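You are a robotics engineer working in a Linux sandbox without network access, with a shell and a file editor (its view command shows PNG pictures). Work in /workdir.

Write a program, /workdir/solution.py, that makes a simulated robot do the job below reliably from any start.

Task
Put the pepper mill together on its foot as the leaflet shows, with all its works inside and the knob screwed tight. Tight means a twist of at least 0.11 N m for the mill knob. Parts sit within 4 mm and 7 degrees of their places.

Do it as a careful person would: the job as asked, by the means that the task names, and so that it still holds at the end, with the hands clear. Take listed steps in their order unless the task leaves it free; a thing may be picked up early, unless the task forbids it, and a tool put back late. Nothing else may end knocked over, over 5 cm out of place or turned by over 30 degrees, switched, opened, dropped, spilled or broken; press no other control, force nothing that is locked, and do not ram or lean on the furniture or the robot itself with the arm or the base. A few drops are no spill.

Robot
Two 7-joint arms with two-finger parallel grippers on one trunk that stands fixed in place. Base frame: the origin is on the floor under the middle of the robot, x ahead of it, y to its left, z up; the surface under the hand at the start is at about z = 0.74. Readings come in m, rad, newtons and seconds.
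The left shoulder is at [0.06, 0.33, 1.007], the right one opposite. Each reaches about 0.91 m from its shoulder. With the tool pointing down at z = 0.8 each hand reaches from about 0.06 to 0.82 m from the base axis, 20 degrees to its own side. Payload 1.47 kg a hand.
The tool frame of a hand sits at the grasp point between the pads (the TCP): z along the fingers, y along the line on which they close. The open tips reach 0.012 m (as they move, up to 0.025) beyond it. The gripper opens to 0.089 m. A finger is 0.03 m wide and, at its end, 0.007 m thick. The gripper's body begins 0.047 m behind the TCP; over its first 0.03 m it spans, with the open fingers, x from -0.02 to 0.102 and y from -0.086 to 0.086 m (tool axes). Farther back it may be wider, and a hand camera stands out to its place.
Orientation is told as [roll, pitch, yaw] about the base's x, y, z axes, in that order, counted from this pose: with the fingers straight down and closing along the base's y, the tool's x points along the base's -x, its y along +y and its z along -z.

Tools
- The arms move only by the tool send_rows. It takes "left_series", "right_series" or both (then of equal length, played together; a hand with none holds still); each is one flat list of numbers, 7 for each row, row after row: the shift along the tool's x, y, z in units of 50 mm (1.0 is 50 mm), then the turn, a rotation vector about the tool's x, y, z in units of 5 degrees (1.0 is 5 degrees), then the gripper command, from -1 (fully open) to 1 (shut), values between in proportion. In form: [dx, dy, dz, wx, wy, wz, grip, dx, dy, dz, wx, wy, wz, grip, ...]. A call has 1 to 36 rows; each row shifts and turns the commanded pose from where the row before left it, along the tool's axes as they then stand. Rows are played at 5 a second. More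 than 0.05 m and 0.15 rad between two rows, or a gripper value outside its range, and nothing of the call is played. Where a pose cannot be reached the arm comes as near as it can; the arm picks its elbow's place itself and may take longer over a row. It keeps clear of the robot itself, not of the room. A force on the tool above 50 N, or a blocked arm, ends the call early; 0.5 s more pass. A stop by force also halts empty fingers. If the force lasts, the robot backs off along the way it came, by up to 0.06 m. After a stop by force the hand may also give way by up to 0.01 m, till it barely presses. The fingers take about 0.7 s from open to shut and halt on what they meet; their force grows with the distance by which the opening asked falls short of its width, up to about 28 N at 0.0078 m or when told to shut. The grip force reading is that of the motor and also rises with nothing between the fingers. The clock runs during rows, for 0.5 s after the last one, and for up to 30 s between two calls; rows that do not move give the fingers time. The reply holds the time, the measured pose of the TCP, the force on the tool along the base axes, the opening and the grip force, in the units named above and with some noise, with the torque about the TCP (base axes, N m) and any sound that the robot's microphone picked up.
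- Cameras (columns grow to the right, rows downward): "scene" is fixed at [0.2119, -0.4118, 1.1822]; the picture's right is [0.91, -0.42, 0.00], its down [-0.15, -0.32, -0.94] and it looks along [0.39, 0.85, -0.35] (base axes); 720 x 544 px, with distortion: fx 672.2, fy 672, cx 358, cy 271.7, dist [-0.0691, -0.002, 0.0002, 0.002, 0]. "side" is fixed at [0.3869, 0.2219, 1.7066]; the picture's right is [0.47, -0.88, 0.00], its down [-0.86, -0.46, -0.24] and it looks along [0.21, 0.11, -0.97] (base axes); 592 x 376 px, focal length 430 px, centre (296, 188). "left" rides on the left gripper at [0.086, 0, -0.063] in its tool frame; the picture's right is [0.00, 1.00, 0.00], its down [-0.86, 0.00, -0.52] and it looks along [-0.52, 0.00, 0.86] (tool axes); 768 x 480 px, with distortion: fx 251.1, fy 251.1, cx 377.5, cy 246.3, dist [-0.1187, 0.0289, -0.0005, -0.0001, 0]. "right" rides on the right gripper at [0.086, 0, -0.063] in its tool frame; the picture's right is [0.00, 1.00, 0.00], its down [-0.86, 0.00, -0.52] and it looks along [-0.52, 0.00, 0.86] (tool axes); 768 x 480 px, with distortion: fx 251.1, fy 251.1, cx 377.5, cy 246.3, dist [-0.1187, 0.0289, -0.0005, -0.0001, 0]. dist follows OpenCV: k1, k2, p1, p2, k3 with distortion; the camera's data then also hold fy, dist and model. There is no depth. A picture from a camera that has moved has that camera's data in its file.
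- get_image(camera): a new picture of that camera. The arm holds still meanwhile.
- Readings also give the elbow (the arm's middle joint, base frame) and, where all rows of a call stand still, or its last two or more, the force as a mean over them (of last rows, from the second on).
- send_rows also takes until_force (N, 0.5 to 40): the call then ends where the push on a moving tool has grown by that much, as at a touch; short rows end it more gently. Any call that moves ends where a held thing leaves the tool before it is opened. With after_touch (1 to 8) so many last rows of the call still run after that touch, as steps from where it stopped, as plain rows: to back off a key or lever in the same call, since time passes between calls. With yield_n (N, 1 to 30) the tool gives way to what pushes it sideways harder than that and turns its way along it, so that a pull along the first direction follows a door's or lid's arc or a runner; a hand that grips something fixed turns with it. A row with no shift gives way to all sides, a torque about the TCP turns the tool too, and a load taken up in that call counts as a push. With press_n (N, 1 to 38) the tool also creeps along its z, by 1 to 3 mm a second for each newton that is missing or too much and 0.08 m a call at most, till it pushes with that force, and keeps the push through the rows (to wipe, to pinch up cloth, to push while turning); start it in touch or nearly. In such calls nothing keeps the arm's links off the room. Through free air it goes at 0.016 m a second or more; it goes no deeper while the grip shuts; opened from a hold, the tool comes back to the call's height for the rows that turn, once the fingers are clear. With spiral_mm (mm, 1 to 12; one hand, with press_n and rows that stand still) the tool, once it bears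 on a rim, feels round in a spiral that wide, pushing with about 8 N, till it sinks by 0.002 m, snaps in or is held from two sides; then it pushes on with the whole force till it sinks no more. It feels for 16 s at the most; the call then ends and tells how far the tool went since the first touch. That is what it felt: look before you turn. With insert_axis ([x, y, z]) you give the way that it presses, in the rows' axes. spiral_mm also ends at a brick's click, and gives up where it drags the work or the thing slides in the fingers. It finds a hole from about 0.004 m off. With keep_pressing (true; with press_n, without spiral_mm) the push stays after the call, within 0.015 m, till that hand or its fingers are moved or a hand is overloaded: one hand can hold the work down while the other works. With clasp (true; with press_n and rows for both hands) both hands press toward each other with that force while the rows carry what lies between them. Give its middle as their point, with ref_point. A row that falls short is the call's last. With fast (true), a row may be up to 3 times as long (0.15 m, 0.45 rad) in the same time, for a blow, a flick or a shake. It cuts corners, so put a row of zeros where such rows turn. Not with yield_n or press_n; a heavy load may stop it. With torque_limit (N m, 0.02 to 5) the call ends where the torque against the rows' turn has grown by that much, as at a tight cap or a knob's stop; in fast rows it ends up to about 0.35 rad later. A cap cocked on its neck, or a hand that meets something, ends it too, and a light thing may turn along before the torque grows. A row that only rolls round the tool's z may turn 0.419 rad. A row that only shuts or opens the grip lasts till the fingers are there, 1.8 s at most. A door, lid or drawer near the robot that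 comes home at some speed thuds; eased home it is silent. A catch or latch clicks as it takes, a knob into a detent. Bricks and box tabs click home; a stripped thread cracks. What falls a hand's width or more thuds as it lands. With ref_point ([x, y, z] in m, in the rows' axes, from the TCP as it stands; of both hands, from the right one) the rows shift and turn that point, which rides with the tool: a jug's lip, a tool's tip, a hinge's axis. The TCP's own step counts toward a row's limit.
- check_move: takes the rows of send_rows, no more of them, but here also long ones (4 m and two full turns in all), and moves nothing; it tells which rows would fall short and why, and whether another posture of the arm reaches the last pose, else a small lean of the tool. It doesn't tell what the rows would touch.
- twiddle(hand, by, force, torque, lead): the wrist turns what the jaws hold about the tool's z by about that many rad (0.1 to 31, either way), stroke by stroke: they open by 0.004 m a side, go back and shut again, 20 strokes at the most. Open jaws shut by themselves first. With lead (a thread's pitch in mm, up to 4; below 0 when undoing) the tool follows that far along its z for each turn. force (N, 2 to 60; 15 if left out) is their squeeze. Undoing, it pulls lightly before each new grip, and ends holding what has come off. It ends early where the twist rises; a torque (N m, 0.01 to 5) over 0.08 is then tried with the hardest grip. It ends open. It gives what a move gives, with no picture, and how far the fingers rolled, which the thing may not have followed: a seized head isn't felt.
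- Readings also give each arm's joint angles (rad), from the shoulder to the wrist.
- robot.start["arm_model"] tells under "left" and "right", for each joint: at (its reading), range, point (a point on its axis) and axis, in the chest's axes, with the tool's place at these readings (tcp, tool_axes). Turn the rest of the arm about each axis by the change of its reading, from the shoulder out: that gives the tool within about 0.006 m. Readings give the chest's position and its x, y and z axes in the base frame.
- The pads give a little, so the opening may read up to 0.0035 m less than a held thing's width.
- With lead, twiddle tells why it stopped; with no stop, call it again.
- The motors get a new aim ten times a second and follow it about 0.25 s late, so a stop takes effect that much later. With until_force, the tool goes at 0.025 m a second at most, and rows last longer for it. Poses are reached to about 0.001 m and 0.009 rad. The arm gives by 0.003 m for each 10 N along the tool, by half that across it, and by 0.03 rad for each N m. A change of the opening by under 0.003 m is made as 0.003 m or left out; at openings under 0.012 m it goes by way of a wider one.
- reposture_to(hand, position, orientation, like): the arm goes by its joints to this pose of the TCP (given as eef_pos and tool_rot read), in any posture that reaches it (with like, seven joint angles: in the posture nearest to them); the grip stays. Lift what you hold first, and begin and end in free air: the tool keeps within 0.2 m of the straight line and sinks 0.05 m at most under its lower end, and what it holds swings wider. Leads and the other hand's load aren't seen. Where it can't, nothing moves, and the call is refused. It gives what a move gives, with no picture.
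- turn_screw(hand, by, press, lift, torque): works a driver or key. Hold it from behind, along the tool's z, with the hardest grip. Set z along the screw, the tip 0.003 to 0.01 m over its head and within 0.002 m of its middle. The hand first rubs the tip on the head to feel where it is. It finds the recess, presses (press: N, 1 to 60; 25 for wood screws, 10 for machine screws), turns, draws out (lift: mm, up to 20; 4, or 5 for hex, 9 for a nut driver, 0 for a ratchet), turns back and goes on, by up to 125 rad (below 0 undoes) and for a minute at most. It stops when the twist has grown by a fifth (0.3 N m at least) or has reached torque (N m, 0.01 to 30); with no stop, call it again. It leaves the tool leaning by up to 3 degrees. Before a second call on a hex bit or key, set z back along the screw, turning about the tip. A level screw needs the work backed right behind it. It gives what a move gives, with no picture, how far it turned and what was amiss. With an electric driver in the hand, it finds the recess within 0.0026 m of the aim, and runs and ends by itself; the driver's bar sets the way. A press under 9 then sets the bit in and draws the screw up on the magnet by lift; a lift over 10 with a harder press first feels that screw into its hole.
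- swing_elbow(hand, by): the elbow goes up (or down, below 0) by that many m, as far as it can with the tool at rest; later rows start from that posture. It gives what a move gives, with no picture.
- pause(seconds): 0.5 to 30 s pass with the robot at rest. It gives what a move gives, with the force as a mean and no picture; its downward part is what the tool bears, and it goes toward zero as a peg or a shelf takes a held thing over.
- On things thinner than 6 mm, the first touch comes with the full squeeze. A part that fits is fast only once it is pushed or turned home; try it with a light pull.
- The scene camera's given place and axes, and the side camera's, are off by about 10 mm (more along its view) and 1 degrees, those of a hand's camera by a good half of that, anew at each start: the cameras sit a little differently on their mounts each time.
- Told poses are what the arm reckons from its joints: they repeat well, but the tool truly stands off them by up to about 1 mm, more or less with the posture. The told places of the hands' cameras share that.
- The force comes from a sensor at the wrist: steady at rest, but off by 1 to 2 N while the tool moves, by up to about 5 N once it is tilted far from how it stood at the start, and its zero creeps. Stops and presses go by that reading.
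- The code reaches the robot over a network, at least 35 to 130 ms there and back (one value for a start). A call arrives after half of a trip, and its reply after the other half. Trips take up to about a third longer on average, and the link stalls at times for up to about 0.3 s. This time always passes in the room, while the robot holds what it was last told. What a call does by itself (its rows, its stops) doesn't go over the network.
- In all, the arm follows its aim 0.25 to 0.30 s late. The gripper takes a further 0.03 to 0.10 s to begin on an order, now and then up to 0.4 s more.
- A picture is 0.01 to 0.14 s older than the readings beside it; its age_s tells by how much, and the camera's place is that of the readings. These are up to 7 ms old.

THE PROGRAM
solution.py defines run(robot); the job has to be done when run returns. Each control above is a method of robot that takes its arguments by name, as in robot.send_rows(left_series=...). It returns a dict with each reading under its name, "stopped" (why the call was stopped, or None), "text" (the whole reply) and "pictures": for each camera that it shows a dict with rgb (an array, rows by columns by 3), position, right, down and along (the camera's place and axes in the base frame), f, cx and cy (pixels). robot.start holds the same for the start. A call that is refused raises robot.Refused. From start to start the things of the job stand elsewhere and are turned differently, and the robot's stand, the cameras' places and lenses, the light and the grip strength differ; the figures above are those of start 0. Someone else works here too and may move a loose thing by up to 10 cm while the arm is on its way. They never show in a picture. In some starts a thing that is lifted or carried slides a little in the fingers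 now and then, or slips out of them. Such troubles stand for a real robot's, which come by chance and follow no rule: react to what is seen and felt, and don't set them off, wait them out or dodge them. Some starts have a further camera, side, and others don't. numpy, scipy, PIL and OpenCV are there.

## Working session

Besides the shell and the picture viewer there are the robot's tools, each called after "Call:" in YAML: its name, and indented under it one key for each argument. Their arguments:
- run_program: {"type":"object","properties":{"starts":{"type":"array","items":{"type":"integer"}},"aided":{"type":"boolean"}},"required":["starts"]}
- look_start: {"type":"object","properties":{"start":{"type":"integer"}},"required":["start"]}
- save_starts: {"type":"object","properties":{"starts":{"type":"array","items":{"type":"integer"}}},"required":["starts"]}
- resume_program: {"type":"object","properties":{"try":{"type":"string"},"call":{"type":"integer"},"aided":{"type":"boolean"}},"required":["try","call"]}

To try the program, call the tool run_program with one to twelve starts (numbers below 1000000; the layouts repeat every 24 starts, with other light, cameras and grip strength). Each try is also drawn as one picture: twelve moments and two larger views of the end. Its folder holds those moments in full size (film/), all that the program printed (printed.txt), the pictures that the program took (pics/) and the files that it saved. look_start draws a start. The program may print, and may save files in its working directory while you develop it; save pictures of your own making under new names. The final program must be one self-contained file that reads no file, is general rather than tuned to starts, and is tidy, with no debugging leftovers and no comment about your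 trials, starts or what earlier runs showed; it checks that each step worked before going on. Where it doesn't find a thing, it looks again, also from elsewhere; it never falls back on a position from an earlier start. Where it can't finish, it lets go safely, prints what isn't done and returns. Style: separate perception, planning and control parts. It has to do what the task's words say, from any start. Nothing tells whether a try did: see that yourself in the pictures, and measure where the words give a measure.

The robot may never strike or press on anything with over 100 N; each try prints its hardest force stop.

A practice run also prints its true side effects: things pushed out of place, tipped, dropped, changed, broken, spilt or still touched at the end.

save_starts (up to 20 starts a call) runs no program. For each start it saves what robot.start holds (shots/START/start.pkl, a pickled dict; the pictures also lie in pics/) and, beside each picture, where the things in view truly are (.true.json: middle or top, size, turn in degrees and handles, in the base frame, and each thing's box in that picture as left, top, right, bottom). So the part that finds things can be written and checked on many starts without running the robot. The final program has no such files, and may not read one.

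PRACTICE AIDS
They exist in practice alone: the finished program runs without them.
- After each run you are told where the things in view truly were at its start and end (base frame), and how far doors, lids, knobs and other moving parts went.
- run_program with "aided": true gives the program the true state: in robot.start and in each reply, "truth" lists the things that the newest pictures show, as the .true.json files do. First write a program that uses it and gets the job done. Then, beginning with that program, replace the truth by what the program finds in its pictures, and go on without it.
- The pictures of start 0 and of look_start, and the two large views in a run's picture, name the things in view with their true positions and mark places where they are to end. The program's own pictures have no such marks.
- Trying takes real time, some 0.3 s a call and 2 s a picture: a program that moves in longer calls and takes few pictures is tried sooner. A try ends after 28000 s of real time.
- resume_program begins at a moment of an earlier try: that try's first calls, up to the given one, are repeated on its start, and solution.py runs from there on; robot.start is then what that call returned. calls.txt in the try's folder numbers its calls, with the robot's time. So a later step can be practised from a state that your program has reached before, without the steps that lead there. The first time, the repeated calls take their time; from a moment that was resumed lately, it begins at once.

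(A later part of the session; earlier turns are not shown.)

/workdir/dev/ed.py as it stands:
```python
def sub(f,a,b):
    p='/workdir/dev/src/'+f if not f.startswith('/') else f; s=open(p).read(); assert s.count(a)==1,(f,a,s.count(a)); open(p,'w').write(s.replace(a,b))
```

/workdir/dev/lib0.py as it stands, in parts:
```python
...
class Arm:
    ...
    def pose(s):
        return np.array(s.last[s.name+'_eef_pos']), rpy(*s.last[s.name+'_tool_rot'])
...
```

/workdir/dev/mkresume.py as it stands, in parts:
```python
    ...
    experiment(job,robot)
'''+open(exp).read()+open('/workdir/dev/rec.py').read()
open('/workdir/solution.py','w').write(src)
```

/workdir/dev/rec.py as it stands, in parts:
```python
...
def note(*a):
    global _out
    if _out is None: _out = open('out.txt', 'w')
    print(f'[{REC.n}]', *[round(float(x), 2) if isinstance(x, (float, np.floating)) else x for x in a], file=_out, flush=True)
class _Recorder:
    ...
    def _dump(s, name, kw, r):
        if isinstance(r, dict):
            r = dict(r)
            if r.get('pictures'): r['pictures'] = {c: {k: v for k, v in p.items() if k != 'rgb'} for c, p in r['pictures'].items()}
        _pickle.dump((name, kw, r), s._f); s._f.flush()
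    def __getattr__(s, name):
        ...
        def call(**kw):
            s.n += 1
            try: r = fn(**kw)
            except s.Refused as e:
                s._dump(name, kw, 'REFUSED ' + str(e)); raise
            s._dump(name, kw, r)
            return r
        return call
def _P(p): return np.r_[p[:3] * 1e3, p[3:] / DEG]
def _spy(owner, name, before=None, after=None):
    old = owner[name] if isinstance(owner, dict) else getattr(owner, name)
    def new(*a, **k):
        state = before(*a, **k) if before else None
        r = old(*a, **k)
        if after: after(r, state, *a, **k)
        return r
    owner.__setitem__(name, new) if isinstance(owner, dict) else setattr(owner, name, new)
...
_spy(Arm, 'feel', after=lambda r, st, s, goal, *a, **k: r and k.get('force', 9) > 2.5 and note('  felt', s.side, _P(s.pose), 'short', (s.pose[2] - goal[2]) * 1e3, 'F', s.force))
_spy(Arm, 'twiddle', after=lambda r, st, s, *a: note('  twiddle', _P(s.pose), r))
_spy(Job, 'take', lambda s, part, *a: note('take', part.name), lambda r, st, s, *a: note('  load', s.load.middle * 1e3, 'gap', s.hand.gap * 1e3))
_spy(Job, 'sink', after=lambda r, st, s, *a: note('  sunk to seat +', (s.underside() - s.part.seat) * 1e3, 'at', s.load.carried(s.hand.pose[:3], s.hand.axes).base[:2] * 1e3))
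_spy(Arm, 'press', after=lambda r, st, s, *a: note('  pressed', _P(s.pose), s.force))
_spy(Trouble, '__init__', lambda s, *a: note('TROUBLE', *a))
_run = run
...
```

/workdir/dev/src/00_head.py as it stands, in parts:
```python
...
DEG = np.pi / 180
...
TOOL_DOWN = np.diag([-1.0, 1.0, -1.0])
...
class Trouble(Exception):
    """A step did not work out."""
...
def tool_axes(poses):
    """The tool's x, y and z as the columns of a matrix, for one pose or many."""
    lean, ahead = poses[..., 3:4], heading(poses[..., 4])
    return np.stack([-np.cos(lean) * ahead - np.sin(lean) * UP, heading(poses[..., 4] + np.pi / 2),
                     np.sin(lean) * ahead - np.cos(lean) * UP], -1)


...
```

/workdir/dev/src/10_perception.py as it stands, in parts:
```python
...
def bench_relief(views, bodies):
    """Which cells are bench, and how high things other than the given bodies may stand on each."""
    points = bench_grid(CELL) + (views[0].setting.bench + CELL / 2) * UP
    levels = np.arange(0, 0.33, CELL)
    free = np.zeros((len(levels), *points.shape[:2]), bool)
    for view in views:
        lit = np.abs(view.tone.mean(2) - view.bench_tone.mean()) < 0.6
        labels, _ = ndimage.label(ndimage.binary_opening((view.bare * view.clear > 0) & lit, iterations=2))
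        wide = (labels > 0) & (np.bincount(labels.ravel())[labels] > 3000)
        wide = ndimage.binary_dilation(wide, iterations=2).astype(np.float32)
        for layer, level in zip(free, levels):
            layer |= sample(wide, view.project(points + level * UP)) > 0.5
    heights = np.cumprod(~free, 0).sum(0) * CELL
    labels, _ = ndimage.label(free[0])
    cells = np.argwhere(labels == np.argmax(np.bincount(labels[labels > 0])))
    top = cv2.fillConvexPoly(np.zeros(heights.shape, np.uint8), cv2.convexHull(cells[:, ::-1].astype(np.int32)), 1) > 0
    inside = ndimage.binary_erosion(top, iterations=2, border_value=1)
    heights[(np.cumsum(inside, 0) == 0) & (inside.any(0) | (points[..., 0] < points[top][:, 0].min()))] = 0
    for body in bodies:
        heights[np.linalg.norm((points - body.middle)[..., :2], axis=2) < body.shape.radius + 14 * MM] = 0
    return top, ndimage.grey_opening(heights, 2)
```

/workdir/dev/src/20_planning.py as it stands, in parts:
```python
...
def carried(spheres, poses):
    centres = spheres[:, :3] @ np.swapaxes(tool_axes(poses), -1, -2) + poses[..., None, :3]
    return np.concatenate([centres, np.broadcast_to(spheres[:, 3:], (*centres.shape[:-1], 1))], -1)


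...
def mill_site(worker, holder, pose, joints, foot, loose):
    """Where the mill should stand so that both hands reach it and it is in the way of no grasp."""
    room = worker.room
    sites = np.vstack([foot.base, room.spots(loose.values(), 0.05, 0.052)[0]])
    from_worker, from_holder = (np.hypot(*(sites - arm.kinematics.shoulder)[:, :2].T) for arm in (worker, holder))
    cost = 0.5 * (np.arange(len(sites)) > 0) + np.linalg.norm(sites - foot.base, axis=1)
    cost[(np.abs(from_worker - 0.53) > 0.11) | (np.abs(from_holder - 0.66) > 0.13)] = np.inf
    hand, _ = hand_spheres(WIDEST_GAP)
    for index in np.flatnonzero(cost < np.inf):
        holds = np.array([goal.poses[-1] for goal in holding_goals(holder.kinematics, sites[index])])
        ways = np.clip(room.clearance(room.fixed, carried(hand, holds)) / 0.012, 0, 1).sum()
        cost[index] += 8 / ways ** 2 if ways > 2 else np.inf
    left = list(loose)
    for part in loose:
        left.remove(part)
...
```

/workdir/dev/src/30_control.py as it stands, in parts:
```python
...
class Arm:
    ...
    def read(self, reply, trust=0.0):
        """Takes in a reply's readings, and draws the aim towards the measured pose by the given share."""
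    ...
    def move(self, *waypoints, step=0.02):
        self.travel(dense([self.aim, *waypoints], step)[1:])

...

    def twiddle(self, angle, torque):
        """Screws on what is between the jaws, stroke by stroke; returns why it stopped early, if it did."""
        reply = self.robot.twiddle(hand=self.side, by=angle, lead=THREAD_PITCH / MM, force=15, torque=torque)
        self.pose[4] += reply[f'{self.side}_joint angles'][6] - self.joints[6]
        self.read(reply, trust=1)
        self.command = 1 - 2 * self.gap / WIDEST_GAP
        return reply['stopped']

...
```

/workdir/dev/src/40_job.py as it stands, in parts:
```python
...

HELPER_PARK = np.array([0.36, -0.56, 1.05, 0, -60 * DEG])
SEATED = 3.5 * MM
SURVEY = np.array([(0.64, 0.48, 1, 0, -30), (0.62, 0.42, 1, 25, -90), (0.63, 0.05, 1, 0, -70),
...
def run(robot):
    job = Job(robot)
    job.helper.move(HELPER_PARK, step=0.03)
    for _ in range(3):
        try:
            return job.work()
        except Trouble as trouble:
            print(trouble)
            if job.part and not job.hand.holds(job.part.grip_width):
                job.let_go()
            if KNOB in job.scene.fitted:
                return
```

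View /workdir/pics/a.png

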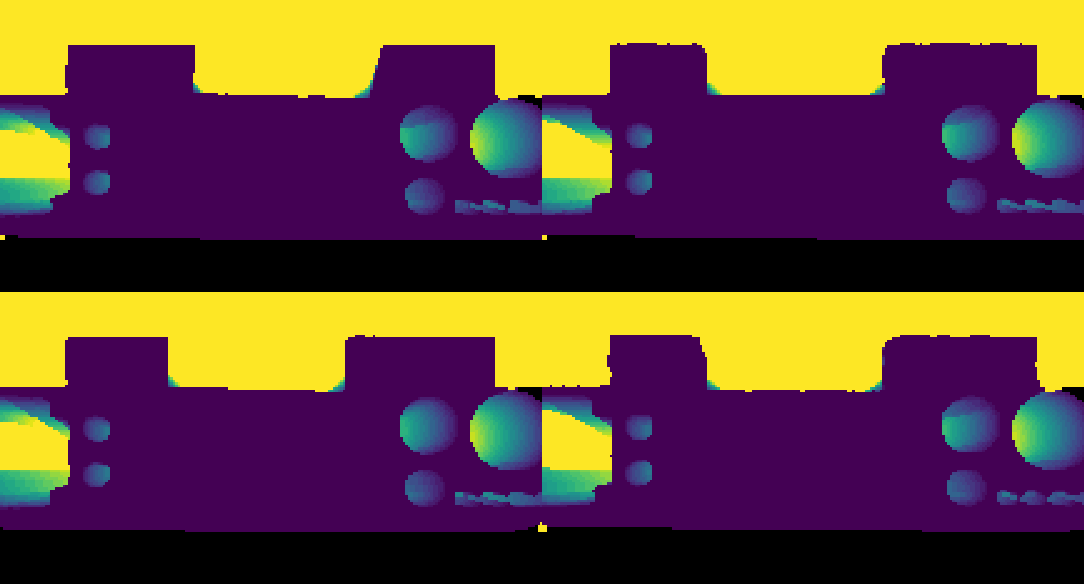

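```bash
cd /workdir; python3 - <<'E'
import sys; sys.path.insert(0,'/workdir/dev')
from ld import *
for s in range(24):
    r=pickle.load(open(f'shots/{s}/start.pkl','rb'))
    print(s,*[np.array(r[k]) for k in('left_eef_pos','left_joint angles','right_eef_pos','right_joint angles')],np.array(r['left_tool_rot'])[2],np.array(r['right_tool_rot'])[2])
E
```

```text
0 [0.41 0.5  1.1 ] [-1.23 -0.37  0.62  1.96  0.21  1.49  2.48] [ 0.5  -0.01  1.08] [ 0.37  0.24  0.31  1.43 -0.07  1.48 -2.47] -0.002 0.0
1 [0.47 0.47 1.08] [-0.43 -0.16  0.09  1.9   0.01  1.4   2.79] [0.52 0.02 1.  ] [ 0.39  0.35  0.31  1.52 -0.11  1.29 -2.42] 0.0 0.0
2 [0.37 0.5  1.1 ] [-0.66 -0.41  0.13  2.04  0.05  1.5   2.59] [ 0.46 -0.02  1.06] [ 0.43  0.09  0.23  1.67 -0.02  1.38 -2.48] -0.002 0.0
3 [0.4  0.5  1.05] [-1.04 -0.38  0.5   2.13  0.18  1.36  2.52] [ 0.56 -0.46  1.  ] [ 0.26  0.16 -0.55  1.79  0.09  1.22  2.83] -0.002 0.0
4 [0.32 0.48 1.08] [-0.73 -0.62  0.15  2.26  0.08  1.5   2.52] [0.46 0.07 1.04] [ 0.72  0.29  0.07  1.45 -0.02  1.4  -2.35] 0.0 0.0
5 [0.4  0.52 1.07] [-1.03 -0.34  0.45  2.06  0.15  1.39  2.51] [0.46 0.08 1.02] [ 0.74  0.31  0.07  1.48 -0.02  1.34 -2.33] 0.0 -0.002
6 [0.38 0.55 1.1 ] [-0.87 -0.33  0.22  1.97  0.07  1.49  2.48] [0.53 0.02 1.  ] [ 0.34  0.41  0.39  1.45 -0.16  1.31 -2.4 ] 0.0 0.0
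7 [0.42 0.44 1.08] [-1.21 -0.47  0.71  2.05  0.3   1.46  2.56] [ 0.46 -0.03  1.  ] [ 0.43  0.08  0.22  1.85 -0.02  1.21 -2.49] -0.002 0.0
8 [0.38 0.44 1.09] [-0.8  -0.52  0.34  2.14  0.17  1.5   2.63] [ 0.46 -0.01  1.06] [ 0.51  0.13  0.18  1.62 -0.02  1.39 -2.45] 0.0 0.0
9 [0.39 0.51 1.1 ] [-0.78 -0.35  0.23  1.99  0.08  1.49  2.57] [0.46 0.01 1.04] [ 0.51  0.16  0.21  1.64 -0.04  1.34 -2.42] 0.0 0.0
10 [0.38 0.47 1.1 ] [-0.74 -0.43  0.24  2.05  0.1   1.51  2.62] [0.46 0.01 1.  ] [ 0.52  0.17  0.2   1.73 -0.04  1.25 -2.42] -0.002 0.0
11 [0.43 0.48 1.01] [-1.28 -0.4   0.78  2.18  0.29  1.27  2.51] [0.46 0.05 1.04] [ 0.7   0.27  0.08  1.49 -0.02  1.39 -2.36] 0.002 0.0
12 [0.45 0.45 1.03] [-0.44 -0.23  0.12  2.09  0.03  1.28  2.81] [0.51 0.01 1.01] [ 0.35  0.31  0.35  1.54 -0.11  1.31 -2.43] 0.0 0.0
13 [0.44 0.46 1.09] [-0.98 -0.29  0.54  1.94  0.15  1.46  2.67] [0.46 0.04 1.01] [ 0.66  0.24  0.1   1.63 -0.02  1.28 -2.38] 0.002 0.0
14 [0.45 0.45 1.  ] [-1.22 -0.33  0.82  2.17  0.26  1.21  2.62] [ 0.53 -0.    1.01] [ 0.22  0.37  0.49  1.49 -0.18  1.33 -2.42] 0.0 -0.002
15 [0.41 0.49 1.07] [-0.57 -0.31  0.12  2.06  0.04  1.39  2.67] [0.46 0.02 1.1 ] [ 0.6   0.21  0.14  1.41 -0.03  1.52 -2.4 ] 0.0 0.0
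16 [0.37 0.46 1.07] [-0.83 -0.51  0.34  2.18  0.16  1.44  2.58] [0.54 0.   1.  ] [ 0.3   0.41  0.4   1.44 -0.16  1.32 -2.44] 0.0 0.0
17 [0.43 0.41 1.06] [-1.05 -0.47  0.67  2.11  0.28  1.41  2.65] [0.46 0.03 1.07] [ 0.6   0.2   0.15  1.51 -0.03  1.43 -2.4 ] 0.0 0.0
18 [0.43 0.45 1.09] [-1.05 -0.36  0.61  1.99  0.21  1.46  2.64] [0.46 0.06 1.  ] [ 0.7   0.28  0.08  1.61 -0.02  1.26 -2.36] 0.0 0.002
19 [0.4  0.5  1.04] [-1.28 -0.45  0.66  2.17  0.28  1.35  2.41] [0.46 0.02 1.06] [ 0.57  0.19  0.16  1.54 -0.03  1.41 -2.4 ] 0.0 0.002
20 [0.38 0.38 1.07] [-1.04 -0.71  0.61  2.21  0.38  1.54  2.58] [0.46 0.04 1.03] [ 0.65  0.24  0.11  1.57 -0.03  1.34 -2.38] 0.001 0.0
21 [0.31 0.46 1.04] [-0.75 -0.71  0.19  2.43  0.12  1.42  2.51] [0.39 0.03 1.07] [ 0.76  0.04  0.07  1.7  -0.    1.41 -2.31] 0.0 0.0
22 [0.41 0.49 1.06] [-0.53 -0.31  0.09  2.09  0.03  1.36  2.69] [ 0.39 -0.04  1.08] [ 0.66 -0.13  0.06  1.85  0.01  1.43 -2.42] 0.002 0.0
23 [0.39 0.37 1.05] [ 1.26 -1.02 -0.85  2.21 -0.7   1.71 -2.54] [0.46 0.05 1.  ] [ 0.68  0.26  0.09  1.61 -0.02  1.28 -2.36] 0.003 0.0
```

```bash
cd /workdir; python3 - <<'E'
import sys; sys.path.insert(0,'dev')
from ed import sub
sub('10_perception.py','''    inside = ndimage.binary_erosion(top, iterations=2, border_value=1)
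    heights[(np.cumsum(inside, 0) == 0) & (inside.any(0) | (points[..., 0] < points[top][:, 0].min()))] = 0
''','''    heights[points[..., 0] < np.median(points[top.argmax(0), 0, 0][top.any(0)]) + 0.025] = 0
''')
sub('20_planning.py','np.abs(from_holder - 0.66) > 0.13','np.abs(from_holder - 0.65) > 0.12')
sub('30_control.py','''    def twiddle(''','''    def reposture(self, pose, joints):
        """Goes to a pose in the posture nearest to the given joint angles."""
        orientation = Rotation.from_matrix(tool_axes(pose) @ TOOL_DOWN).as_euler('xyz')
        reply = self.robot.reposture_to(hand=self.side, position=(pose[:3] - self.offset).tolist(),
                                        orientation=orientation.tolist(), like=list(joints))
        self.pose[4] = pose[4]
        self.read(reply, trust=1)
        if reply['stopped']:
            raise Trouble(f'the {self.side} arm did not change its posture: {reply["stopped"]}')

    def twiddle(''')
sub('40_job.py','''HELPER_PARK = np.array([0.36, -0.56, 1.05, 0, -60 * DEG])
''','''HAND_HOME = np.array([0.45, 0.45, 1.06, 0, -30 * DEG]), (-0.3, -0.25, 0, 2.05, 0, 1.35, 2.3)
HELPER_HOME = np.array([0.36, -0.56, 1.05, 0, -75 * DEG]), (-0.65, -0.35, 0, 2.15, 0, 1.35, -2.5)
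''')
sub('40_job.py','''    job.helper.move(HELPER_PARK, step=0.03)
''','''    job.helper.reposture(*HELPER_HOME)
    job.hand.reposture(*HAND_HOME)
''')
sub('/workdir/dev/rec.py','''            s._dump(name, kw, r)
''','''            s._dump(name, kw, r); s.last = r
''')
sub('/workdir/dev/rec.py','''_spy(Trouble,''','''def _truth(v, st, job):
    T = {t['name'].replace('mill ', ''): t for t in REC.last.get('truth') or []}
    if job.part and job.part.name in T:
        t = T[job.part.name]; b = job.load.carried(v.tcp, v.tool)
        note('  held truth-belief (tool)', (np.array(t['centre']) + job.hand.offset - b.middle) @ v.tool * 1e3, 'tilt', t.get('tilt'), 'gap', job.hand.gap * 1e3)
_spy(Job, 'look', after=_truth)
_spy(Trouble,''')
sub('/workdir/dev/rec.py',"note('  twiddle', _P(s.pose), r)","note('  twiddle', _P(s.pose), r, s.torque * 100, [l for l in REC.last['text'].split(chr(10)) if not l.startswith(('left', 'right', 'chest'))])")
E
sh dev/build.sh
```

```text
(no output)
```

Call:
run_program:
  starts: [3,23]
  aided: true

```text
start 3: the program ran to its end; ended at 730 s after 279 calls; force stops 0; side effects: none; picture: runs/019_start3/film.png
truly, at the start (base frame, m): mill foot middle [0.619, 0.532, 0.827], turned 48.0 degrees; ring burr middle [0.761, 0.402, 0.749], turned -41.0 degrees; mill spring middle [0.717, 0.183, 0.748], turned 108.0 degrees; shaft guide middle [0.741, 0.01, 0.744], turned -142.0 degrees; maple band middle [0.543, 0.322, 0.746], turned -81.0 degrees; mill barrel middle [0.699, 0.101, 0.775], turned 153.0 degrees; mill collar middle [0.646, 0.405, 0.748], turned 142.0 degrees; drive disc middle [0.547, 0.048, 0.744], turned 76.0 degrees; mill head middle [0.639, 0.195, 0.759], turned -118.0 degrees;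 brass spacer middle [0.675, -0.021, 0.744], turned -13.0 degrees; mill knob middle [0.717, 0.317, 0.75], turned 95.0 degrees; clamp knob middle [0.555, -0.276, 0.749], turned -90.0 degrees; clamp ring middle [0.715, -0.323, 0.746], turned -90.0 degrees; doughnut chuck leaflet middle [0.883, -0.498, 0.887], turned -90.0 degrees; clamp knob middle [0.555, -0.21, 0.749], turned -90.0 degrees; small tenoned bowl middle [0.595, -0.731, 0.77], turned -90.0 degrees
truly, at the end (base frame, m): mill foot middle [0.522, 0.226, 0.827], turned 81.0 degrees; ring burr middle [0.522, 0.226, 0.769], turned -153.0 degrees; shaft guide middle [0.523, 0.226, 0.794], turned -82.0 degrees; maple band middle [0.522, 0.225, 0.776], turned -66.0 degrees; mill barrel middle [0.523, 0.226, 0.817], turned 77.0 degrees; mill collar middle [0.524, 0.226, 0.854], turned 89.0 degrees; drive disc middle [0.522, 0.226, 0.866], turned 31.0 degrees; mill head middle [0.523, 0.226, 0.881], turned -121.0 degrees; brass spacer middle [0.523, 0.226, 0.904], turned -58.0 degrees; mill knob middle [0.522, 0.226, 0.918], turned 93.0 degrees; cork collar middle [0.58, -0.118, 0.744], turned -90.0 degrees; rim pad middle [0.73, -0.128, 0.744], turned -90.0 degrees; clamp knob middle [0.555, -0.21, 0.749], turned -90.0 degrees; pepper mill leaflet middle [0.883, 0.224, 0.887], turned -91.0 degrees; clamp knob middle [0.555, -0.276, 0.749], turned -90.0 degrees
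truly, parts that move: gift box inner wall turns from 90 (shut) to 0 (open) degrees: 0 at the start, 0 to 0 on the way, 0 at the end; gift box wall top turns from 90 (shut) to 0 (open) degrees: -0 at the start, -0 to -0 on the way, -0 at the end; gift box front wall turns from 90 (shut) to 0 (open) degrees: -0 at the start, -0 to -0 on the way, -0 at the end

start 23: the program ran to its end; ended at 764 s after 295 calls; force stops 0; side effects: none; picture: runs/019_start23/film.png
truly, at the start (base frame, m): mill foot middle [0.672, 0.026, 0.827], turned -22.0 degrees; ring burr middle [0.676, 0.39, 0.749], turned 29.0 degrees; mill spring middle [0.66, 0.483, 0.748], turned -54.0 degrees; shaft guide middle [0.532, 0.065, 0.744], turned -57.0 degrees; maple band middle [0.59, 0.503, 0.746], turned 45.0 degrees; mill barrel middle [0.601, 0.326, 0.775], turned 92.0 degrees; mill collar middle [0.562, 0.241, 0.748], turned 82.0 degrees; drive disc middle [0.696, 0.268, 0.744], turned -79.0 degrees; mill head middle [0.753, 0.556, 0.759], turned -91.0 degrees; brass spacer middle [0.615, 0.166, 0.744], turned 63.0 degrees; mill knob middle [0.772, 0.274, 0.75], turned -71.0 degrees; cork collar middle [0.58, -0.118, 0.744], turned -90.0 degrees; clamp knob middle [0.555, -0.21, 0.749], turned -90.0 degrees; rim pad middle [0.73, -0.128, 0.744], turned -90.0 degrees; clamp knob middle [0.555, -0.276, 0.749], turned -90.0 degrees
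truly, at the end (base frame, m): mill foot middle [0.53, 0.14, 0.827], turned -18.0 degrees; ring burr middle [0.53, 0.14, 0.769], turned -52.0 degrees; shaft guide middle [0.531, 0.14, 0.794], turned -66.0 degrees; maple band middle [0.53, 0.141, 0.776], turned 122.0 degrees; mill barrel middle [0.532, 0.14, 0.817], turned 47.0 degrees; mill collar middle [0.532, 0.14, 0.854], turned 77.0 degrees; drive disc middle [0.53, 0.14, 0.866], turned -28.0 degrees; mill head middle [0.53, 0.139, 0.881], turned -173.0 degrees; brass spacer middle [0.53, 0.14, 0.904], turned 43.0 degrees; mill knob middle [0.53, 0.14, 0.918], turned -168.0 degrees; cork collar middle [0.58, -0.118, 0.744], turned -90.0 degrees; clamp knob middle [0.555, -0.21, 0.749], turned -90.0 degrees; rim pad middle [0.73, -0.128, 0.744], turned -90.0 degrees; clamp knob middle [0.555, -0.276, 0.749], turned -90.0 degrees; pepper mill leaflet middle [0.882, 0.292, 0.887], turned -90.0 degrees; clamp ring middle [0.715, -0.323, 0.746], turned -90.0 degrees
truly, parts that move: gift box inner wall turns from 90 (shut) to 0 (open) degrees: 0 at the start, 0 to 0 on the way, 0 at the end; gift box wall top turns from 90 (shut) to 0 (open) degrees: -0 at the start, -0 to -0 on the way, -0 at the end; gift box left front ear turns from 90 (shut) to 0 (open) degrees: -0 at the start, -0 to -0 on the way, -0 at the end; gift box right front ear turns from 90 (shut) to 0 (open) degrees: -0 at the start, -0 to -0 on the way, -0 at the end
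```

```bash
cd /workdir; for s in 3 23; do grep -v "plan\|locate\|load \[" runs/019_start$s/out.txt | sed 's/held truth-belief (tool)/H/; s/sunk to seat/S/; s/ at \[.*//; s/pressed.*/P/; s/  */ /g' | cut -c1-420 | awk '{if ($2=="take") printf "\n"; printf "%s ", $0}' | sed 's/\[[0-9]*\] //g; s/tilt 0 //g'; echo; done
```

```text
take foot felt left [ 534.3 223.4 899.1 38. -177.8] short 4.1 F [ 0.4 -0.2 0.6] 
take ring burr H [ 0.1 -0.6 -0.9] gap 31.6 S + 0.51 H [-0.3 -0.1 0.1] gap 31.6 
take spring H [-1.1 0. -0.5] gap 13.6 S + -0.3 H [-0.6 -0.4 -0.3] gap 13.6 
take shaft guide felt left [ 606.5 109.1 770.7 -20. -127.5] short 4.48 F [ 0.1 -0.2 0.2] 
take shaft guide H [-0.2 -0.1 0.9] gap 30.4 S + 1.0 H [-0.6 0.1 0.3] gap 30.4 
take maple band H [ 0.8 -0.7 -0.9] gap 56.8 S + 6.13 P H [ 1. -0.8 -1.1] gap 56.8 
take barrel H [ 0.9 -0.8 -0.7] gap 47.6 S + 1.0 H [ 0.6 -0.6 -0.4] gap 47.6 
take collar H [ 1.8 2.4 -2.4] gap 50.8 S + 0.43 H [ 1.8 2.3 -1.6] gap 50.8 
take drive disc H [ 1.4 0.1 -1.1] gap 27.6 S + 1.44 H [ 2.2 0.5 -1.4] gap 27.6 
take head H [0.5 0.3 0.3] gap 56.0 S + 2.62 H [ 0.3 1. -0. ] gap 56.0 
take brass spacer H [ 0.3 -1.7 -0.9] gap 20.0 S + 0.37 H [ 0.6 -1.5 -1.1] gap 20.0 
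take knob H [-1.9 0.7 1.5] gap 22.0 felt left [527.3 224.2 944.9 -0.1 -58.2] short 7.36 F [ 0.2 -0.4 0.3] P P twiddle [ 522.2 224.4 941.5 -0.1 -348. ] None [ 8. -3. -2.] ['t: 647.6', 'fingers rolled: 17.104', 'strokes: 6'] twiddle [ 521.7 225.6 940.3 1.1 -191.9] the twist at the wrist rose to the torque asked for [10. 0. -2.] ['t: 722.7', 'fingers rolled: 16.72', 'strokes: 8', 'stopped: the twist at the wrist rose to the torque asked for'] cpu 20.84 calls 279 

take foot felt left [ 518.4 131.3 898. 38. -307.2] short 3.27 F [-0.1 -0.1 0.3] 
take ring burr H [-0.1 -0.2 0.4] tilt 1 gap 32.0 S + 9.67 P H [ 0. -0.4 -0.1] gap 32.0 
take spring H [-0.9 -1.4 -0.8] gap 13.7 S + -0.29 H [-0.3 -1.3 -1. ] gap 13.7 
take shaft guide H [-0.7 -0.9 0.1] gap 30.8 S + 1.17 H [ 0.2 -0.7 0.6] gap 30.8 
take maple band H [ 0.5 0.5 -0.5] gap 56.9 S + 28.16 P S + 0.36 H [ 1.3 1.2 -0.3] tilt 1 gap 56.9 
take barrel H [ 0.8 -0.5 -0.4] gap 47.5 S + -2.06 H [ 1.4 -0.7 -0.9] gap 47.5 
take collar H [ 0.8 0.2 -1.5] gap 50.8 S + -0.04 H [ 0.7 -0.2 -1.7] gap 50.8 
take drive disc H [ 1.5 -1.3 -1.5] gap 27.5 S + 0.12 H [ 2.2 -0.5 -1.7] gap 27.5 
take head H [0.7 0.2 0.5] gap 56.3 S + 2.22 H [ 0.7 -0.4 -0.2] gap 56.3 
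take brass spacer H [-0.1 1.1 -0.3] gap 20.0 S + 15.08 P H [ 0.6 1.4 -0.3] gap 20.0 S + 15.38 P H [ 0.7 1. -0.1] gap 20.0 S + 15.09 P H [0.4 1.1 0.1] gap 20.0 S + 13.79 P H [ 0.5 0.7 -0.4] gap 20.0 
take knob felt left [672.3 275.1 773.1 38.2 -80.2] short 4.77 F [ 0. 1.3 -0.6] 
take knob H [-1.1 -0.1 1.4] tilt 1 gap 22.0 felt left [530.6 138.3 945. 0. -67.4] short 7.32 F [-0.5 0.4 -0.2] P P twiddle [ 529.6 137.8 939.6 -0.5 -357.3] None [-8. -7. 0.] ['t: 679.2', 'fingers rolled: 17.104', 'strokes: 6'] twiddle [ 530.7 138.8 936.4 0.7 -190.4] the twist at the wrist rose to the torque asked for [-14. -9. 1.] ['t: 756.1', 'fingers rolled: 16.598', 'strokes: 8', 'stopped: the twist at the wrist rose to the torque asked for'] cpu 21.31 calls 295 
```

View /workdir/runs/019_start23/film.png

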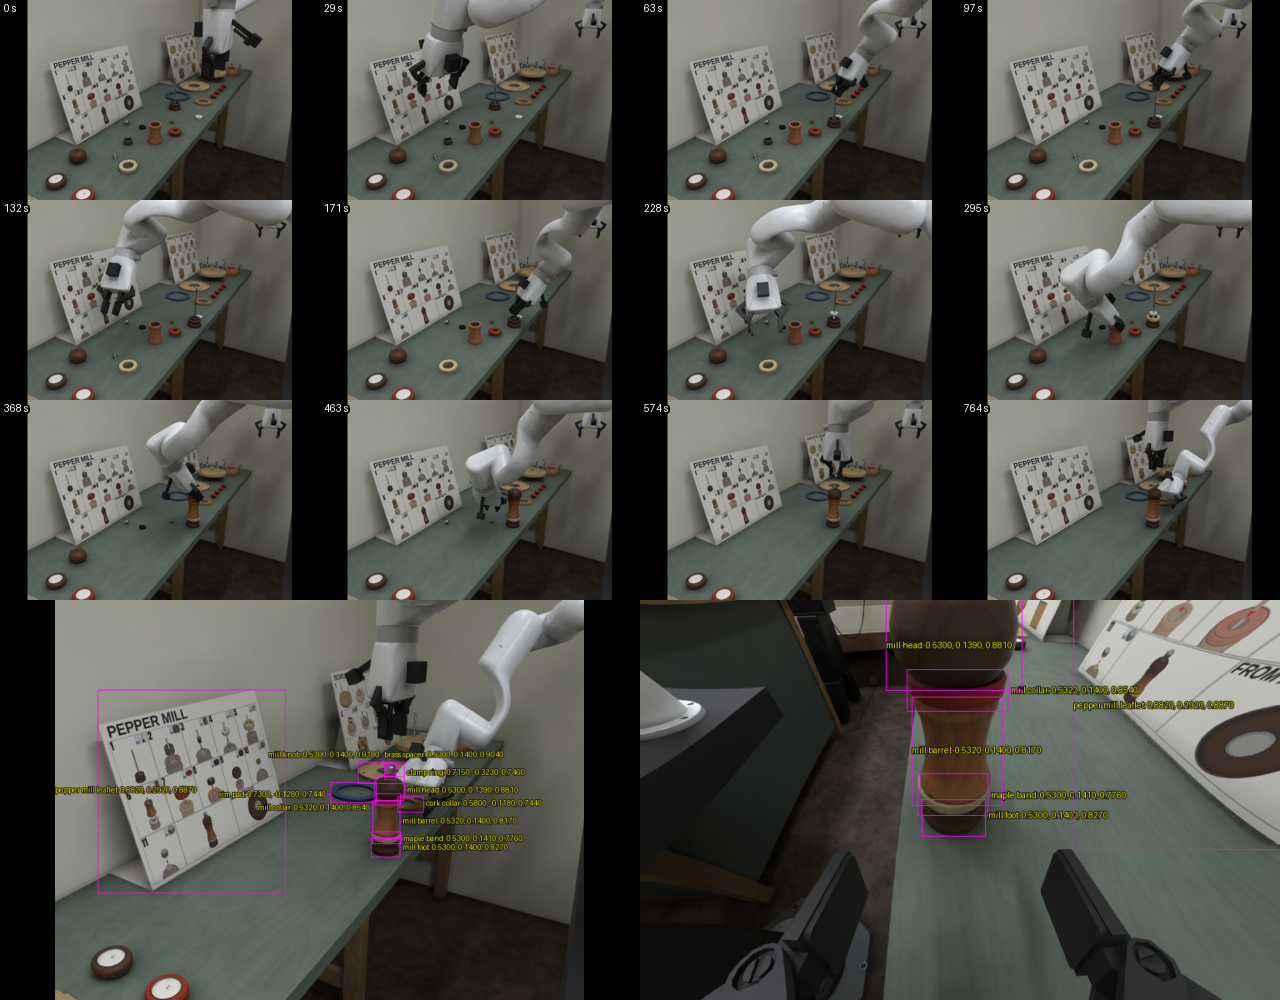

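```bash
cd /workdir; cat > dev/sum.sh <<'E'
#!/bin/sh
# sum.sh RUN : short story of a try
grep -v "plan\|locate\|load \[\|felt" /workdir/runs/$1/out.txt | sed 's/held truth-belief (tool)/H/; s/sunk to seat/S/; s/ at \[.*//; s/pressed.*/P/; s/ gap.*//; s/twiddle.*\] \(None\|the twist\).*rolled\(.*\)/TW \1\2/; s/  */ /g' | cut -c1-200 | awk '{if ($2=="take") printf "\n%s ", $1; $1=""; printf "%s", $0}' | sed 's/ tilt 0//g'; echo
E
```

```text
(no output)
```

Call:
run_program:
  starts: [100,101,102,103,104,105]
  aided: true

```text
start 100: the program ran to its end; ended at 901 s after 348 calls; force stops 0; side effects: none; picture: runs/020_start100/film.png
truly, at the start (base frame, m): mill foot middle [0.618, 0.497, 0.827], turned -178.0 degrees; ring burr middle [0.74, 0.188, 0.749], turned 148.0 degrees; mill spring middle [0.737, 0.138, 0.748], turned 58.0 degrees; shaft guide middle [0.692, 0.468, 0.744], turned -172.0 degrees; maple band middle [0.532, 0.278, 0.746], turned -72.0 degrees; mill barrel middle [0.582, -0.015, 0.775], turned -71.0 degrees; mill collar middle [0.627, 0.224, 0.748], turned 69.0 degrees; drive disc middle [0.627, 0.128, 0.744], turned 7.0 degrees; mill head middle [0.523, 0.574, 0.759], turned -23.0 degrees; brass spacer middle [0.733, 0.073, 0.744], turned -107.0 degrees; mill knob middle [0.723, 0.348, 0.75], turned -171.0 degrees; clamp knob middle [0.555, -0.276, 0.749], turned -90.0 degrees; clamp knob middle [0.555, -0.21, 0.749], turned -90.0 degrees; clamp ring middle [0.715, -0.323, 0.746], turned -90.0 degrees
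truly, at the end (base frame, m): mill foot middle [0.524, 0.197, 0.827], turned 175.0 degrees; ring burr middle [0.524, 0.196, 0.769], turned 156.0 degrees; mill spring middle [0.523, 0.196, 0.782], turned 56.0 degrees; shaft guide middle [0.525, 0.197, 0.794], turned 145.0 degrees; maple band middle [0.524, 0.196, 0.776], turned -119.0 degrees; mill barrel middle [0.525, 0.197, 0.817], turned -150.0 degrees; mill collar middle [0.526, 0.197, 0.854], turned 48.0 degrees; drive disc middle [0.524, 0.196, 0.866], turned -55.0 degrees; mill head middle [0.524, 0.196, 0.881], turned 106.0 degrees; brass spacer middle [0.524, 0.196, 0.904], turned -69.0 degrees; mill knob middle [0.524, 0.197, 0.918], turned -58.0 degrees; cork collar middle [0.58, -0.118, 0.744], turned -90.0 degrees; clamp knob middle [0.555, -0.21, 0.749], turned -90.0 degrees; rim pad middle [0.73, -0.128, 0.744], turned -90.0 degrees; clamp knob middle [0.555, -0.276, 0.749], turned -90.0 degrees; pepper mill leaflet middle [0.883, 0.292, 0.887], turned -90.0 degrees
truly, parts that move: gift box inner wall turns from 90 (shut) to 0 (open) degrees: 0 at the start, 0 to 0 on the way, 0 at the end; gift box wall top turns from 90 (shut) to 0 (open) degrees: -0 at the start, -0 to -0 on the way, -0 at the end; gift box left front ear turns from 90 (shut) to 0 (open) degrees: -0 at the start, -0 to -0 on the way, -0 at the end
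what was between the fingers was not as wide as the spring
the head does not go down to its seat

start 101: the program ran to its end; ended at 828 s after 327 calls; force stops 0; side effects: none; picture: runs/020_start101/film.png
truly, at the start (base frame, m): mill foot middle [0.582, 0.415, 0.827], turned -51.0 degrees; ring burr middle [0.59, 0.242, 0.749], turned -8.0 degrees; mill spring middle [0.625, 0.015, 0.748], turned -149.0 degrees; shaft guide middle [0.684, 0.269, 0.744], turned 131.0 degrees; maple band middle [0.703, 0.526, 0.746], turned 139.0 degrees; mill barrel middle [0.635, 0.124, 0.775], turned 21.0 degrees; mill collar middle [0.712, 0.418, 0.748], turned 109.0 degrees; drive disc middle [0.526, 0.162, 0.744], turned 148.0 degrees; mill head middle [0.569, 0.507, 0.759], turned -173.0 degrees; brass spacer middle [0.611, 0.328, 0.744], turned -176.0 degrees; mill knob middle [0.797, 0.501, 0.75], turned 159.0 degrees; cork collar middle [0.58, -0.068, 0.744], turned -90.0 degrees; clamp knob middle [0.555, -0.16, 0.749], turned -90.0 degrees
truly, at the end (base frame, m): mill foot middle [0.52, 0.288, 0.827], turned -33.0 degrees; ring burr middle [0.519, 0.287, 0.769], turned -7.0 degrees; mill spring middle [0.519, 0.288, 0.782], turned -77.0 degrees; shaft guide middle [0.519, 0.288, 0.794], turned 123.0 degrees; maple band middle [0.52, 0.287, 0.776], turned 79.0 degrees; mill barrel middle [0.519, 0.288, 0.817], turned -65.0 degrees; mill collar middle [0.519, 0.289, 0.854], turned 65.0 degrees; drive disc middle [0.52, 0.287, 0.866], turned 172.0 degrees; mill head middle [0.519, 0.287, 0.881], turned -131.0 degrees; brass spacer middle [0.519, 0.288, 0.904], turned -153.0 degrees; mill knob middle [0.52, 0.288, 0.918], turned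 -93.0 degrees; cork collar middle [0.58, -0.068, 0.744], turned -90.0 degrees; pepper mill leaflet middle [0.863, 0.242, 0.887], turned -84.0 degrees; rim pad middle [0.73, -0.078, 0.744], turned -90.0 degrees; clamp knob middle [0.555, -0.16, 0.749], turned -90.0 degrees; clamp knob middle [0.555, -0.226, 0.749], turned -90.0 degrees
truly, parts that move: gift box inner wall turns from 90 (shut) to 0 (open) degrees: 0 at the start, 0 to 0 on the way, 0 at the end; gift box wall top turns from 90 (shut) to 0 (open) degrees: -0 at the start, -0 to -0 on the way, -0 at the end; gift box left front ear turns from 90 (shut) to 0 (open) degrees: -0 at the start, -0 to -0 on the way, -0 at the end
the maple band is not where it was
the left hand did not get where it should: stopped in row 7 (left hand): the held thing left the tool; the commanded pose is now the measured one

start 102: the program ran to its end; ended at 748 s after 292 calls; force stops 0; side effects: none; picture: runs/020_start102/film.png
truly, at the start (base frame, m): mill foot middle [0.616, 0.294, 0.827], turned -176.0 degrees; ring burr middle [0.56, 0.211, 0.749], turned -128.0 degrees; mill spring middle [0.687, 0.064, 0.748], turned 73.0 degrees; shaft guide middle [0.722, 0.307, 0.744], turned -143.0 degrees; maple band middle [0.667, 0.435, 0.746], turned 95.0 degrees; mill barrel middle [0.534, 0.096, 0.775], turned -70.0 degrees; mill collar middle [0.512, 0.384, 0.748], turned -56.0 degrees; drive disc middle [0.71, 0.133, 0.744], turned -78.0 degrees; mill head middle [0.711, 0.52, 0.759], turned 3.0 degrees; brass spacer middle [0.717, 0.216, 0.744], turned 4.0 degrees; mill knob middle [0.686, 0.371, 0.75], turned 162.0 degrees; clamp knob middle [0.555, -0.276, 0.749], turned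 -90.0 degrees; tea light holder middle [0.61, 0.667, 0.749], turned -90.0 degrees; clamp knob middle [0.555, -0.21, 0.749], turned -90.0 degrees; clamp ring middle [0.715, -0.323, 0.746], turned -90.0 degrees; small tenoned bowl middle [0.595, -0.731, 0.77], turned -90.0 degrees
truly, at the end (base frame, m): mill foot middle [0.528, 0.274, 0.827], turned 124.0 degrees; ring burr middle [0.528, 0.273, 0.769], turned -162.0 degrees; mill spring middle [0.529, 0.274, 0.782], turned 112.0 degrees; shaft guide middle [0.528, 0.274, 0.794], turned -146.0 degrees; maple band middle [0.528, 0.273, 0.776], turned 100.0 degrees; mill barrel middle [0.529, 0.273, 0.817], turned -106.0 degrees; mill collar middle [0.53, 0.273, 0.854], turned -92.0 degrees; drive disc middle [0.529, 0.274, 0.866], turned -152.0 degrees; mill head middle [0.529, 0.273, 0.881], turned -14.0 degrees; brass spacer middle [0.528, 0.274, 0.904], turned -38.0 degrees; mill knob middle [0.528, 0.274, 0.918], turned -119.0 degrees; cork collar middle [0.58, -0.118, 0.744], turned -90.0 degrees; pepper mill leaflet middle [0.883, 0.254, 0.887], turned -90.0 degrees; rim pad middle [0.73, -0.128, 0.744], turned -90.0 degrees; clamp knob middle [0.555, -0.21, 0.749], turned -90.0 degrees
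truly, parts that move: gift box inner wall turns from 90 (shut) to 0 (open) degrees: 0 at the start, 0 to 0 on the way, 0 at the end; gift box wall top turns from 90 (shut) to 0 (open) degrees: -0 at the start, -0 to -0 on the way, -0 at the end; gift box front wall turns from 90 (shut) to 0 (open) degrees: -0 at the start, -0 to -0 on the way, -0 at the end
the left hand did not get where it should: stopped in row 17 (left hand): the held thing left the tool; the commanded pose is now the measured one

start 103: the program ran to its end; ended at 782 s after 305 calls; force stops 0; side effects: none; picture: runs/020_start103/film.png
truly, at the start (base frame, m): mill foot middle [0.619, 0.124, 0.827], turned 137.0 degrees; ring burr middle [0.633, 0.209, 0.749], turned -82.0 degrees; mill spring middle [0.7, 0.036, 0.748], turned -117.0 degrees; shaft guide middle [0.64, 0.312, 0.744], turned 98.0 degrees; maple band middle [0.54, 0.351, 0.746], turned 124.0 degrees; mill barrel middle [0.578, -0.008, 0.775], turned 55.0 degrees; mill collar middle [0.721, 0.285, 0.748], turned -169.0 degrees; drive disc middle [0.759, 0.401, 0.744], turned 60.0 degrees; mill head middle [0.683, 0.462, 0.759], turned 155.0 degrees; brass spacer middle [0.615, 0.359, 0.744], turned -86.0 degrees; mill knob middle [0.542, 0.111, 0.75], turned 77.0 degrees; cork collar middle [0.58, -0.118, 0.744], turned -90.0 degrees; clamp knob middle [0.555, -0.21, 0.749], turned -90.0 degrees; clamp knob middle [0.555, -0.276, 0.749], turned -90.0 degrees; rim pad middle [0.73, -0.128, 0.744], turned -90.0 degrees; tea light holder middle [0.61, 0.667, 0.749], turned -90.0 degrees
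truly, at the end (base frame, m): mill foot middle [0.617, 0.124, 0.827], turned 133.0 degrees; ring burr middle [0.617, 0.124, 0.769], turned -112.0 degrees; mill spring middle [0.617, 0.124, 0.782], turned -106.0 degrees; shaft guide middle [0.617, 0.124, 0.794], turned 87.0 degrees; maple band middle [0.617, 0.124, 0.776], turned 127.0 degrees; mill barrel middle [0.617, 0.124, 0.817], turned 101.0 degrees; mill collar middle [0.617, 0.123, 0.854], turned -173.0 degrees; drive disc middle [0.617, 0.124, 0.866], turned 37.0 degrees; mill head middle [0.617, 0.124, 0.881], turned 79.0 degrees; brass spacer middle [0.618, 0.124, 0.904], turned -94.0 degrees; mill knob middle [0.617, 0.124, 0.918], turned -57.0 degrees; cork collar middle [0.58, -0.118, 0.744], turned -90.0 degrees; rim pad middle [0.73, -0.128, 0.744], turned -90.0 degrees; clamp knob middle [0.555, -0.21, 0.749], turned -90.0 degrees; clamp knob middle [0.555, -0.276, 0.749], turned -90.0 degrees; pepper mill leaflet middle [0.876, 0.285, 0.887], turned -89.0 degrees
truly, parts that move: gift box inner wall turns from 90 (shut) to 0 (open) degrees: 0 at the start, 0 to 0 on the way, 0 at the end; gift box wall top turns from 90 (shut) to 0 (open) degrees: -0 at the start, -0 to -0 on the way, -0 at the end
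the collar is not where it was

start 104: the program ran to its end; ended at 779 s after 306 calls; force stops 0; side effects: none; picture: runs/020_start104/film.png
truly, at the start (base frame, m): mill foot middle [0.691, 0.228, 0.827], turned 77.0 degrees; ring burr middle [0.657, 0.143, 0.749], turned -95.0 degrees; mill spring middle [0.558, 0.021, 0.748], turned 140.0 degrees; shaft guide middle [0.771, 0.299, 0.744], turned -34.0 degrees; maple band middle [0.642, 0.419, 0.746], turned 90.0 degrees; mill barrel middle [0.699, 0.346, 0.775], turned -87.0 degrees; mill collar middle [0.545, 0.571, 0.748], turned -36.0 degrees; drive disc middle [0.567, 0.376, 0.744], turned -132.0 degrees; mill head middle [0.724, 0.567, 0.759], turned -123.0 degrees; brass spacer middle [0.753, 0.44, 0.744], turned 91.0 degrees; mill knob middle [0.771, 0.208, 0.75], turned 145.0 degrees; cork collar middle [0.58, -0.118, 0.744], turned -90.0 degrees; clamp knob middle [0.555, -0.21, 0.749], turned -90.0 degrees; clamp knob middle [0.555, -0.276, 0.749], turned -90.0 degrees; rim pad middle [0.73, -0.128, 0.744], turned -90.0 degrees; tea light holder middle [0.61, 0.667, 0.749], turned -90.0 degrees
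truly, at the end (base frame, m): mill foot middle [0.525, 0.13, 0.827], turned 83.0 degrees; ring burr middle [0.525, 0.129, 0.769], turned -122.0 degrees; shaft guide middle [0.525, 0.129, 0.794], turned -7.0 degrees; maple band middle [0.525, 0.129, 0.776], turned 25.0 degrees; mill barrel middle [0.526, 0.129, 0.817], turned -134.0 degrees; mill collar middle [0.527, 0.129, 0.854], turned 52.0 degrees; drive disc middle [0.525, 0.129, 0.866], turned 175.0 degrees; mill head middle [0.525, 0.129, 0.881], turned -130.0 degrees; brass spacer middle [0.524, 0.129, 0.904], turned 0.0 degrees; mill knob middle [0.525, 0.13, 0.918], turned 139.0 degrees; cork collar middle [0.58, -0.118, 0.744], turned -90.0 degrees; clamp knob middle [0.555, -0.21, 0.749], turned -90.0 degrees; rim pad middle [0.73, -0.128, 0.744], turned -90.0 degrees; pepper mill leaflet middle [0.875, 0.274, 0.887], turned -88.0 degrees; clamp ring middle [0.715, -0.323, 0.746], turned -90.0 degrees
truly, parts that move: gift box inner wall turns from 90 (shut) to 0 (open) degrees: 0 at the start, 0 to 0 on the way, 0 at the end; gift box wall top turns from 90 (shut) to 0 (open) degrees: -0 at the start, -0 to -0 on the way, -0 at the end; gift box front wall turns from 90 (shut) to 0 (open) degrees: -0 at the start, -0 to -0 on the way, -0 at the end; gift box left front ear turns from 90 (shut) to 0 (open) degrees: -0 at the start, -0 to -0 on the way, -0 at the end; gift box right front ear turns from 90 (shut) to 0 (open) degrees: -0 at the start, -0 to -0 on the way, -0 at the end

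start 105: the program ran to its end; ended at 595 s after 273 calls; force stops 0; side effects: none; picture: runs/020_start105/film.png
truly, at the start (base frame, m): mill foot middle [0.684, 0.124, 0.827], turned 162.0 degrees; ring burr middle [0.741, 0.285, 0.749], turned -121.0 degrees; mill spring middle [0.555, 0.1, 0.748], turned -174.0 degrees; shaft guide middle [0.746, 0.198, 0.744], turned -68.0 degrees; maple band middle [0.609, 0.589, 0.746], turned -180.0 degrees; mill barrel middle [0.658, 0.213, 0.775], turned -60.0 degrees; mill collar middle [0.75, 0.357, 0.748], turned 93.0 degrees; drive disc middle [0.694, 0.045, 0.744], turned -101.0 degrees; mill head middle [0.65, 0.426, 0.759], turned -100.0 degrees; brass spacer middle [0.832, 0.046, 0.744], turned 7.0 degrees; mill knob middle [0.533, 0.303, 0.75], turned 70.0 degrees; clamp knob middle [0.555, -0.276, 0.749], turned -90.0 degrees; clamp knob middle [0.555, -0.21, 0.749], turned -90.0 degrees; small tenoned bowl middle [0.595, -0.731, 0.77], turned -90.0 degrees; clamp ring middle [0.715, -0.323, 0.746], turned -90.0 degrees
truly, at the end (base frame, m): mill foot middle [0.523, 0.234, 0.827], turned 120.0 degrees; ring burr middle [0.523, 0.233, 0.769], turned 172.0 degrees; mill spring middle [0.522, 0.233, 0.782], turned -140.0 degrees; shaft guide middle [0.523, 0.234, 0.794], turned -112.0 degrees; maple band middle [0.523, 0.233, 0.776], turned -135.0 degrees; mill barrel middle [0.523, 0.233, 0.817], turned -29.0 degrees; mill collar middle [0.523, 0.233, 0.854], turned 132.0 degrees; drive disc middle [0.524, 0.234, 0.866], turned -118.0 degrees; mill head middle [0.801, 0.227, 0.762], turned -67.0 degrees; brass spacer middle [0.832, 0.046, 0.744], turned 7.0 degrees;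 mill knob middle [0.533, 0.303, 0.75], turned 70.0 degrees; pepper mill leaflet middle [0.883, 0.292, 0.887], turned -90.0 degrees; small tenoned bowl middle [0.595, -0.731, 0.77], turned -90.0 degrees; cork collar middle [0.58, -0.118, 0.744], turned -90.0 degrees; rim pad middle [0.73, -0.128, 0.744], turned -90.0 degrees
truly, parts that move: gift box inner wall turns from 90 (shut) to 0 (open) degrees: 0 at the start, 0 to 0 on the way, 0 at the end; gift box wall top turns from 90 (shut) to 0 (open) degrees: -0 at the start, -0 to -0 on the way, -0 at the end; gift box left front ear turns from 90 (shut) to 0 (open) degrees: -0 at the start, -0 to -0 on the way, -0 at the end
the left hand did not get where it should: stopped in row 8 (left hand): the held thing left the tool; the commanded pose is now the measured one
the head does not go down to its seat
the left hand did not get where it should: stopped in row 7 (left hand): the held thing left the tool; the commanded pose is now the measured one
```

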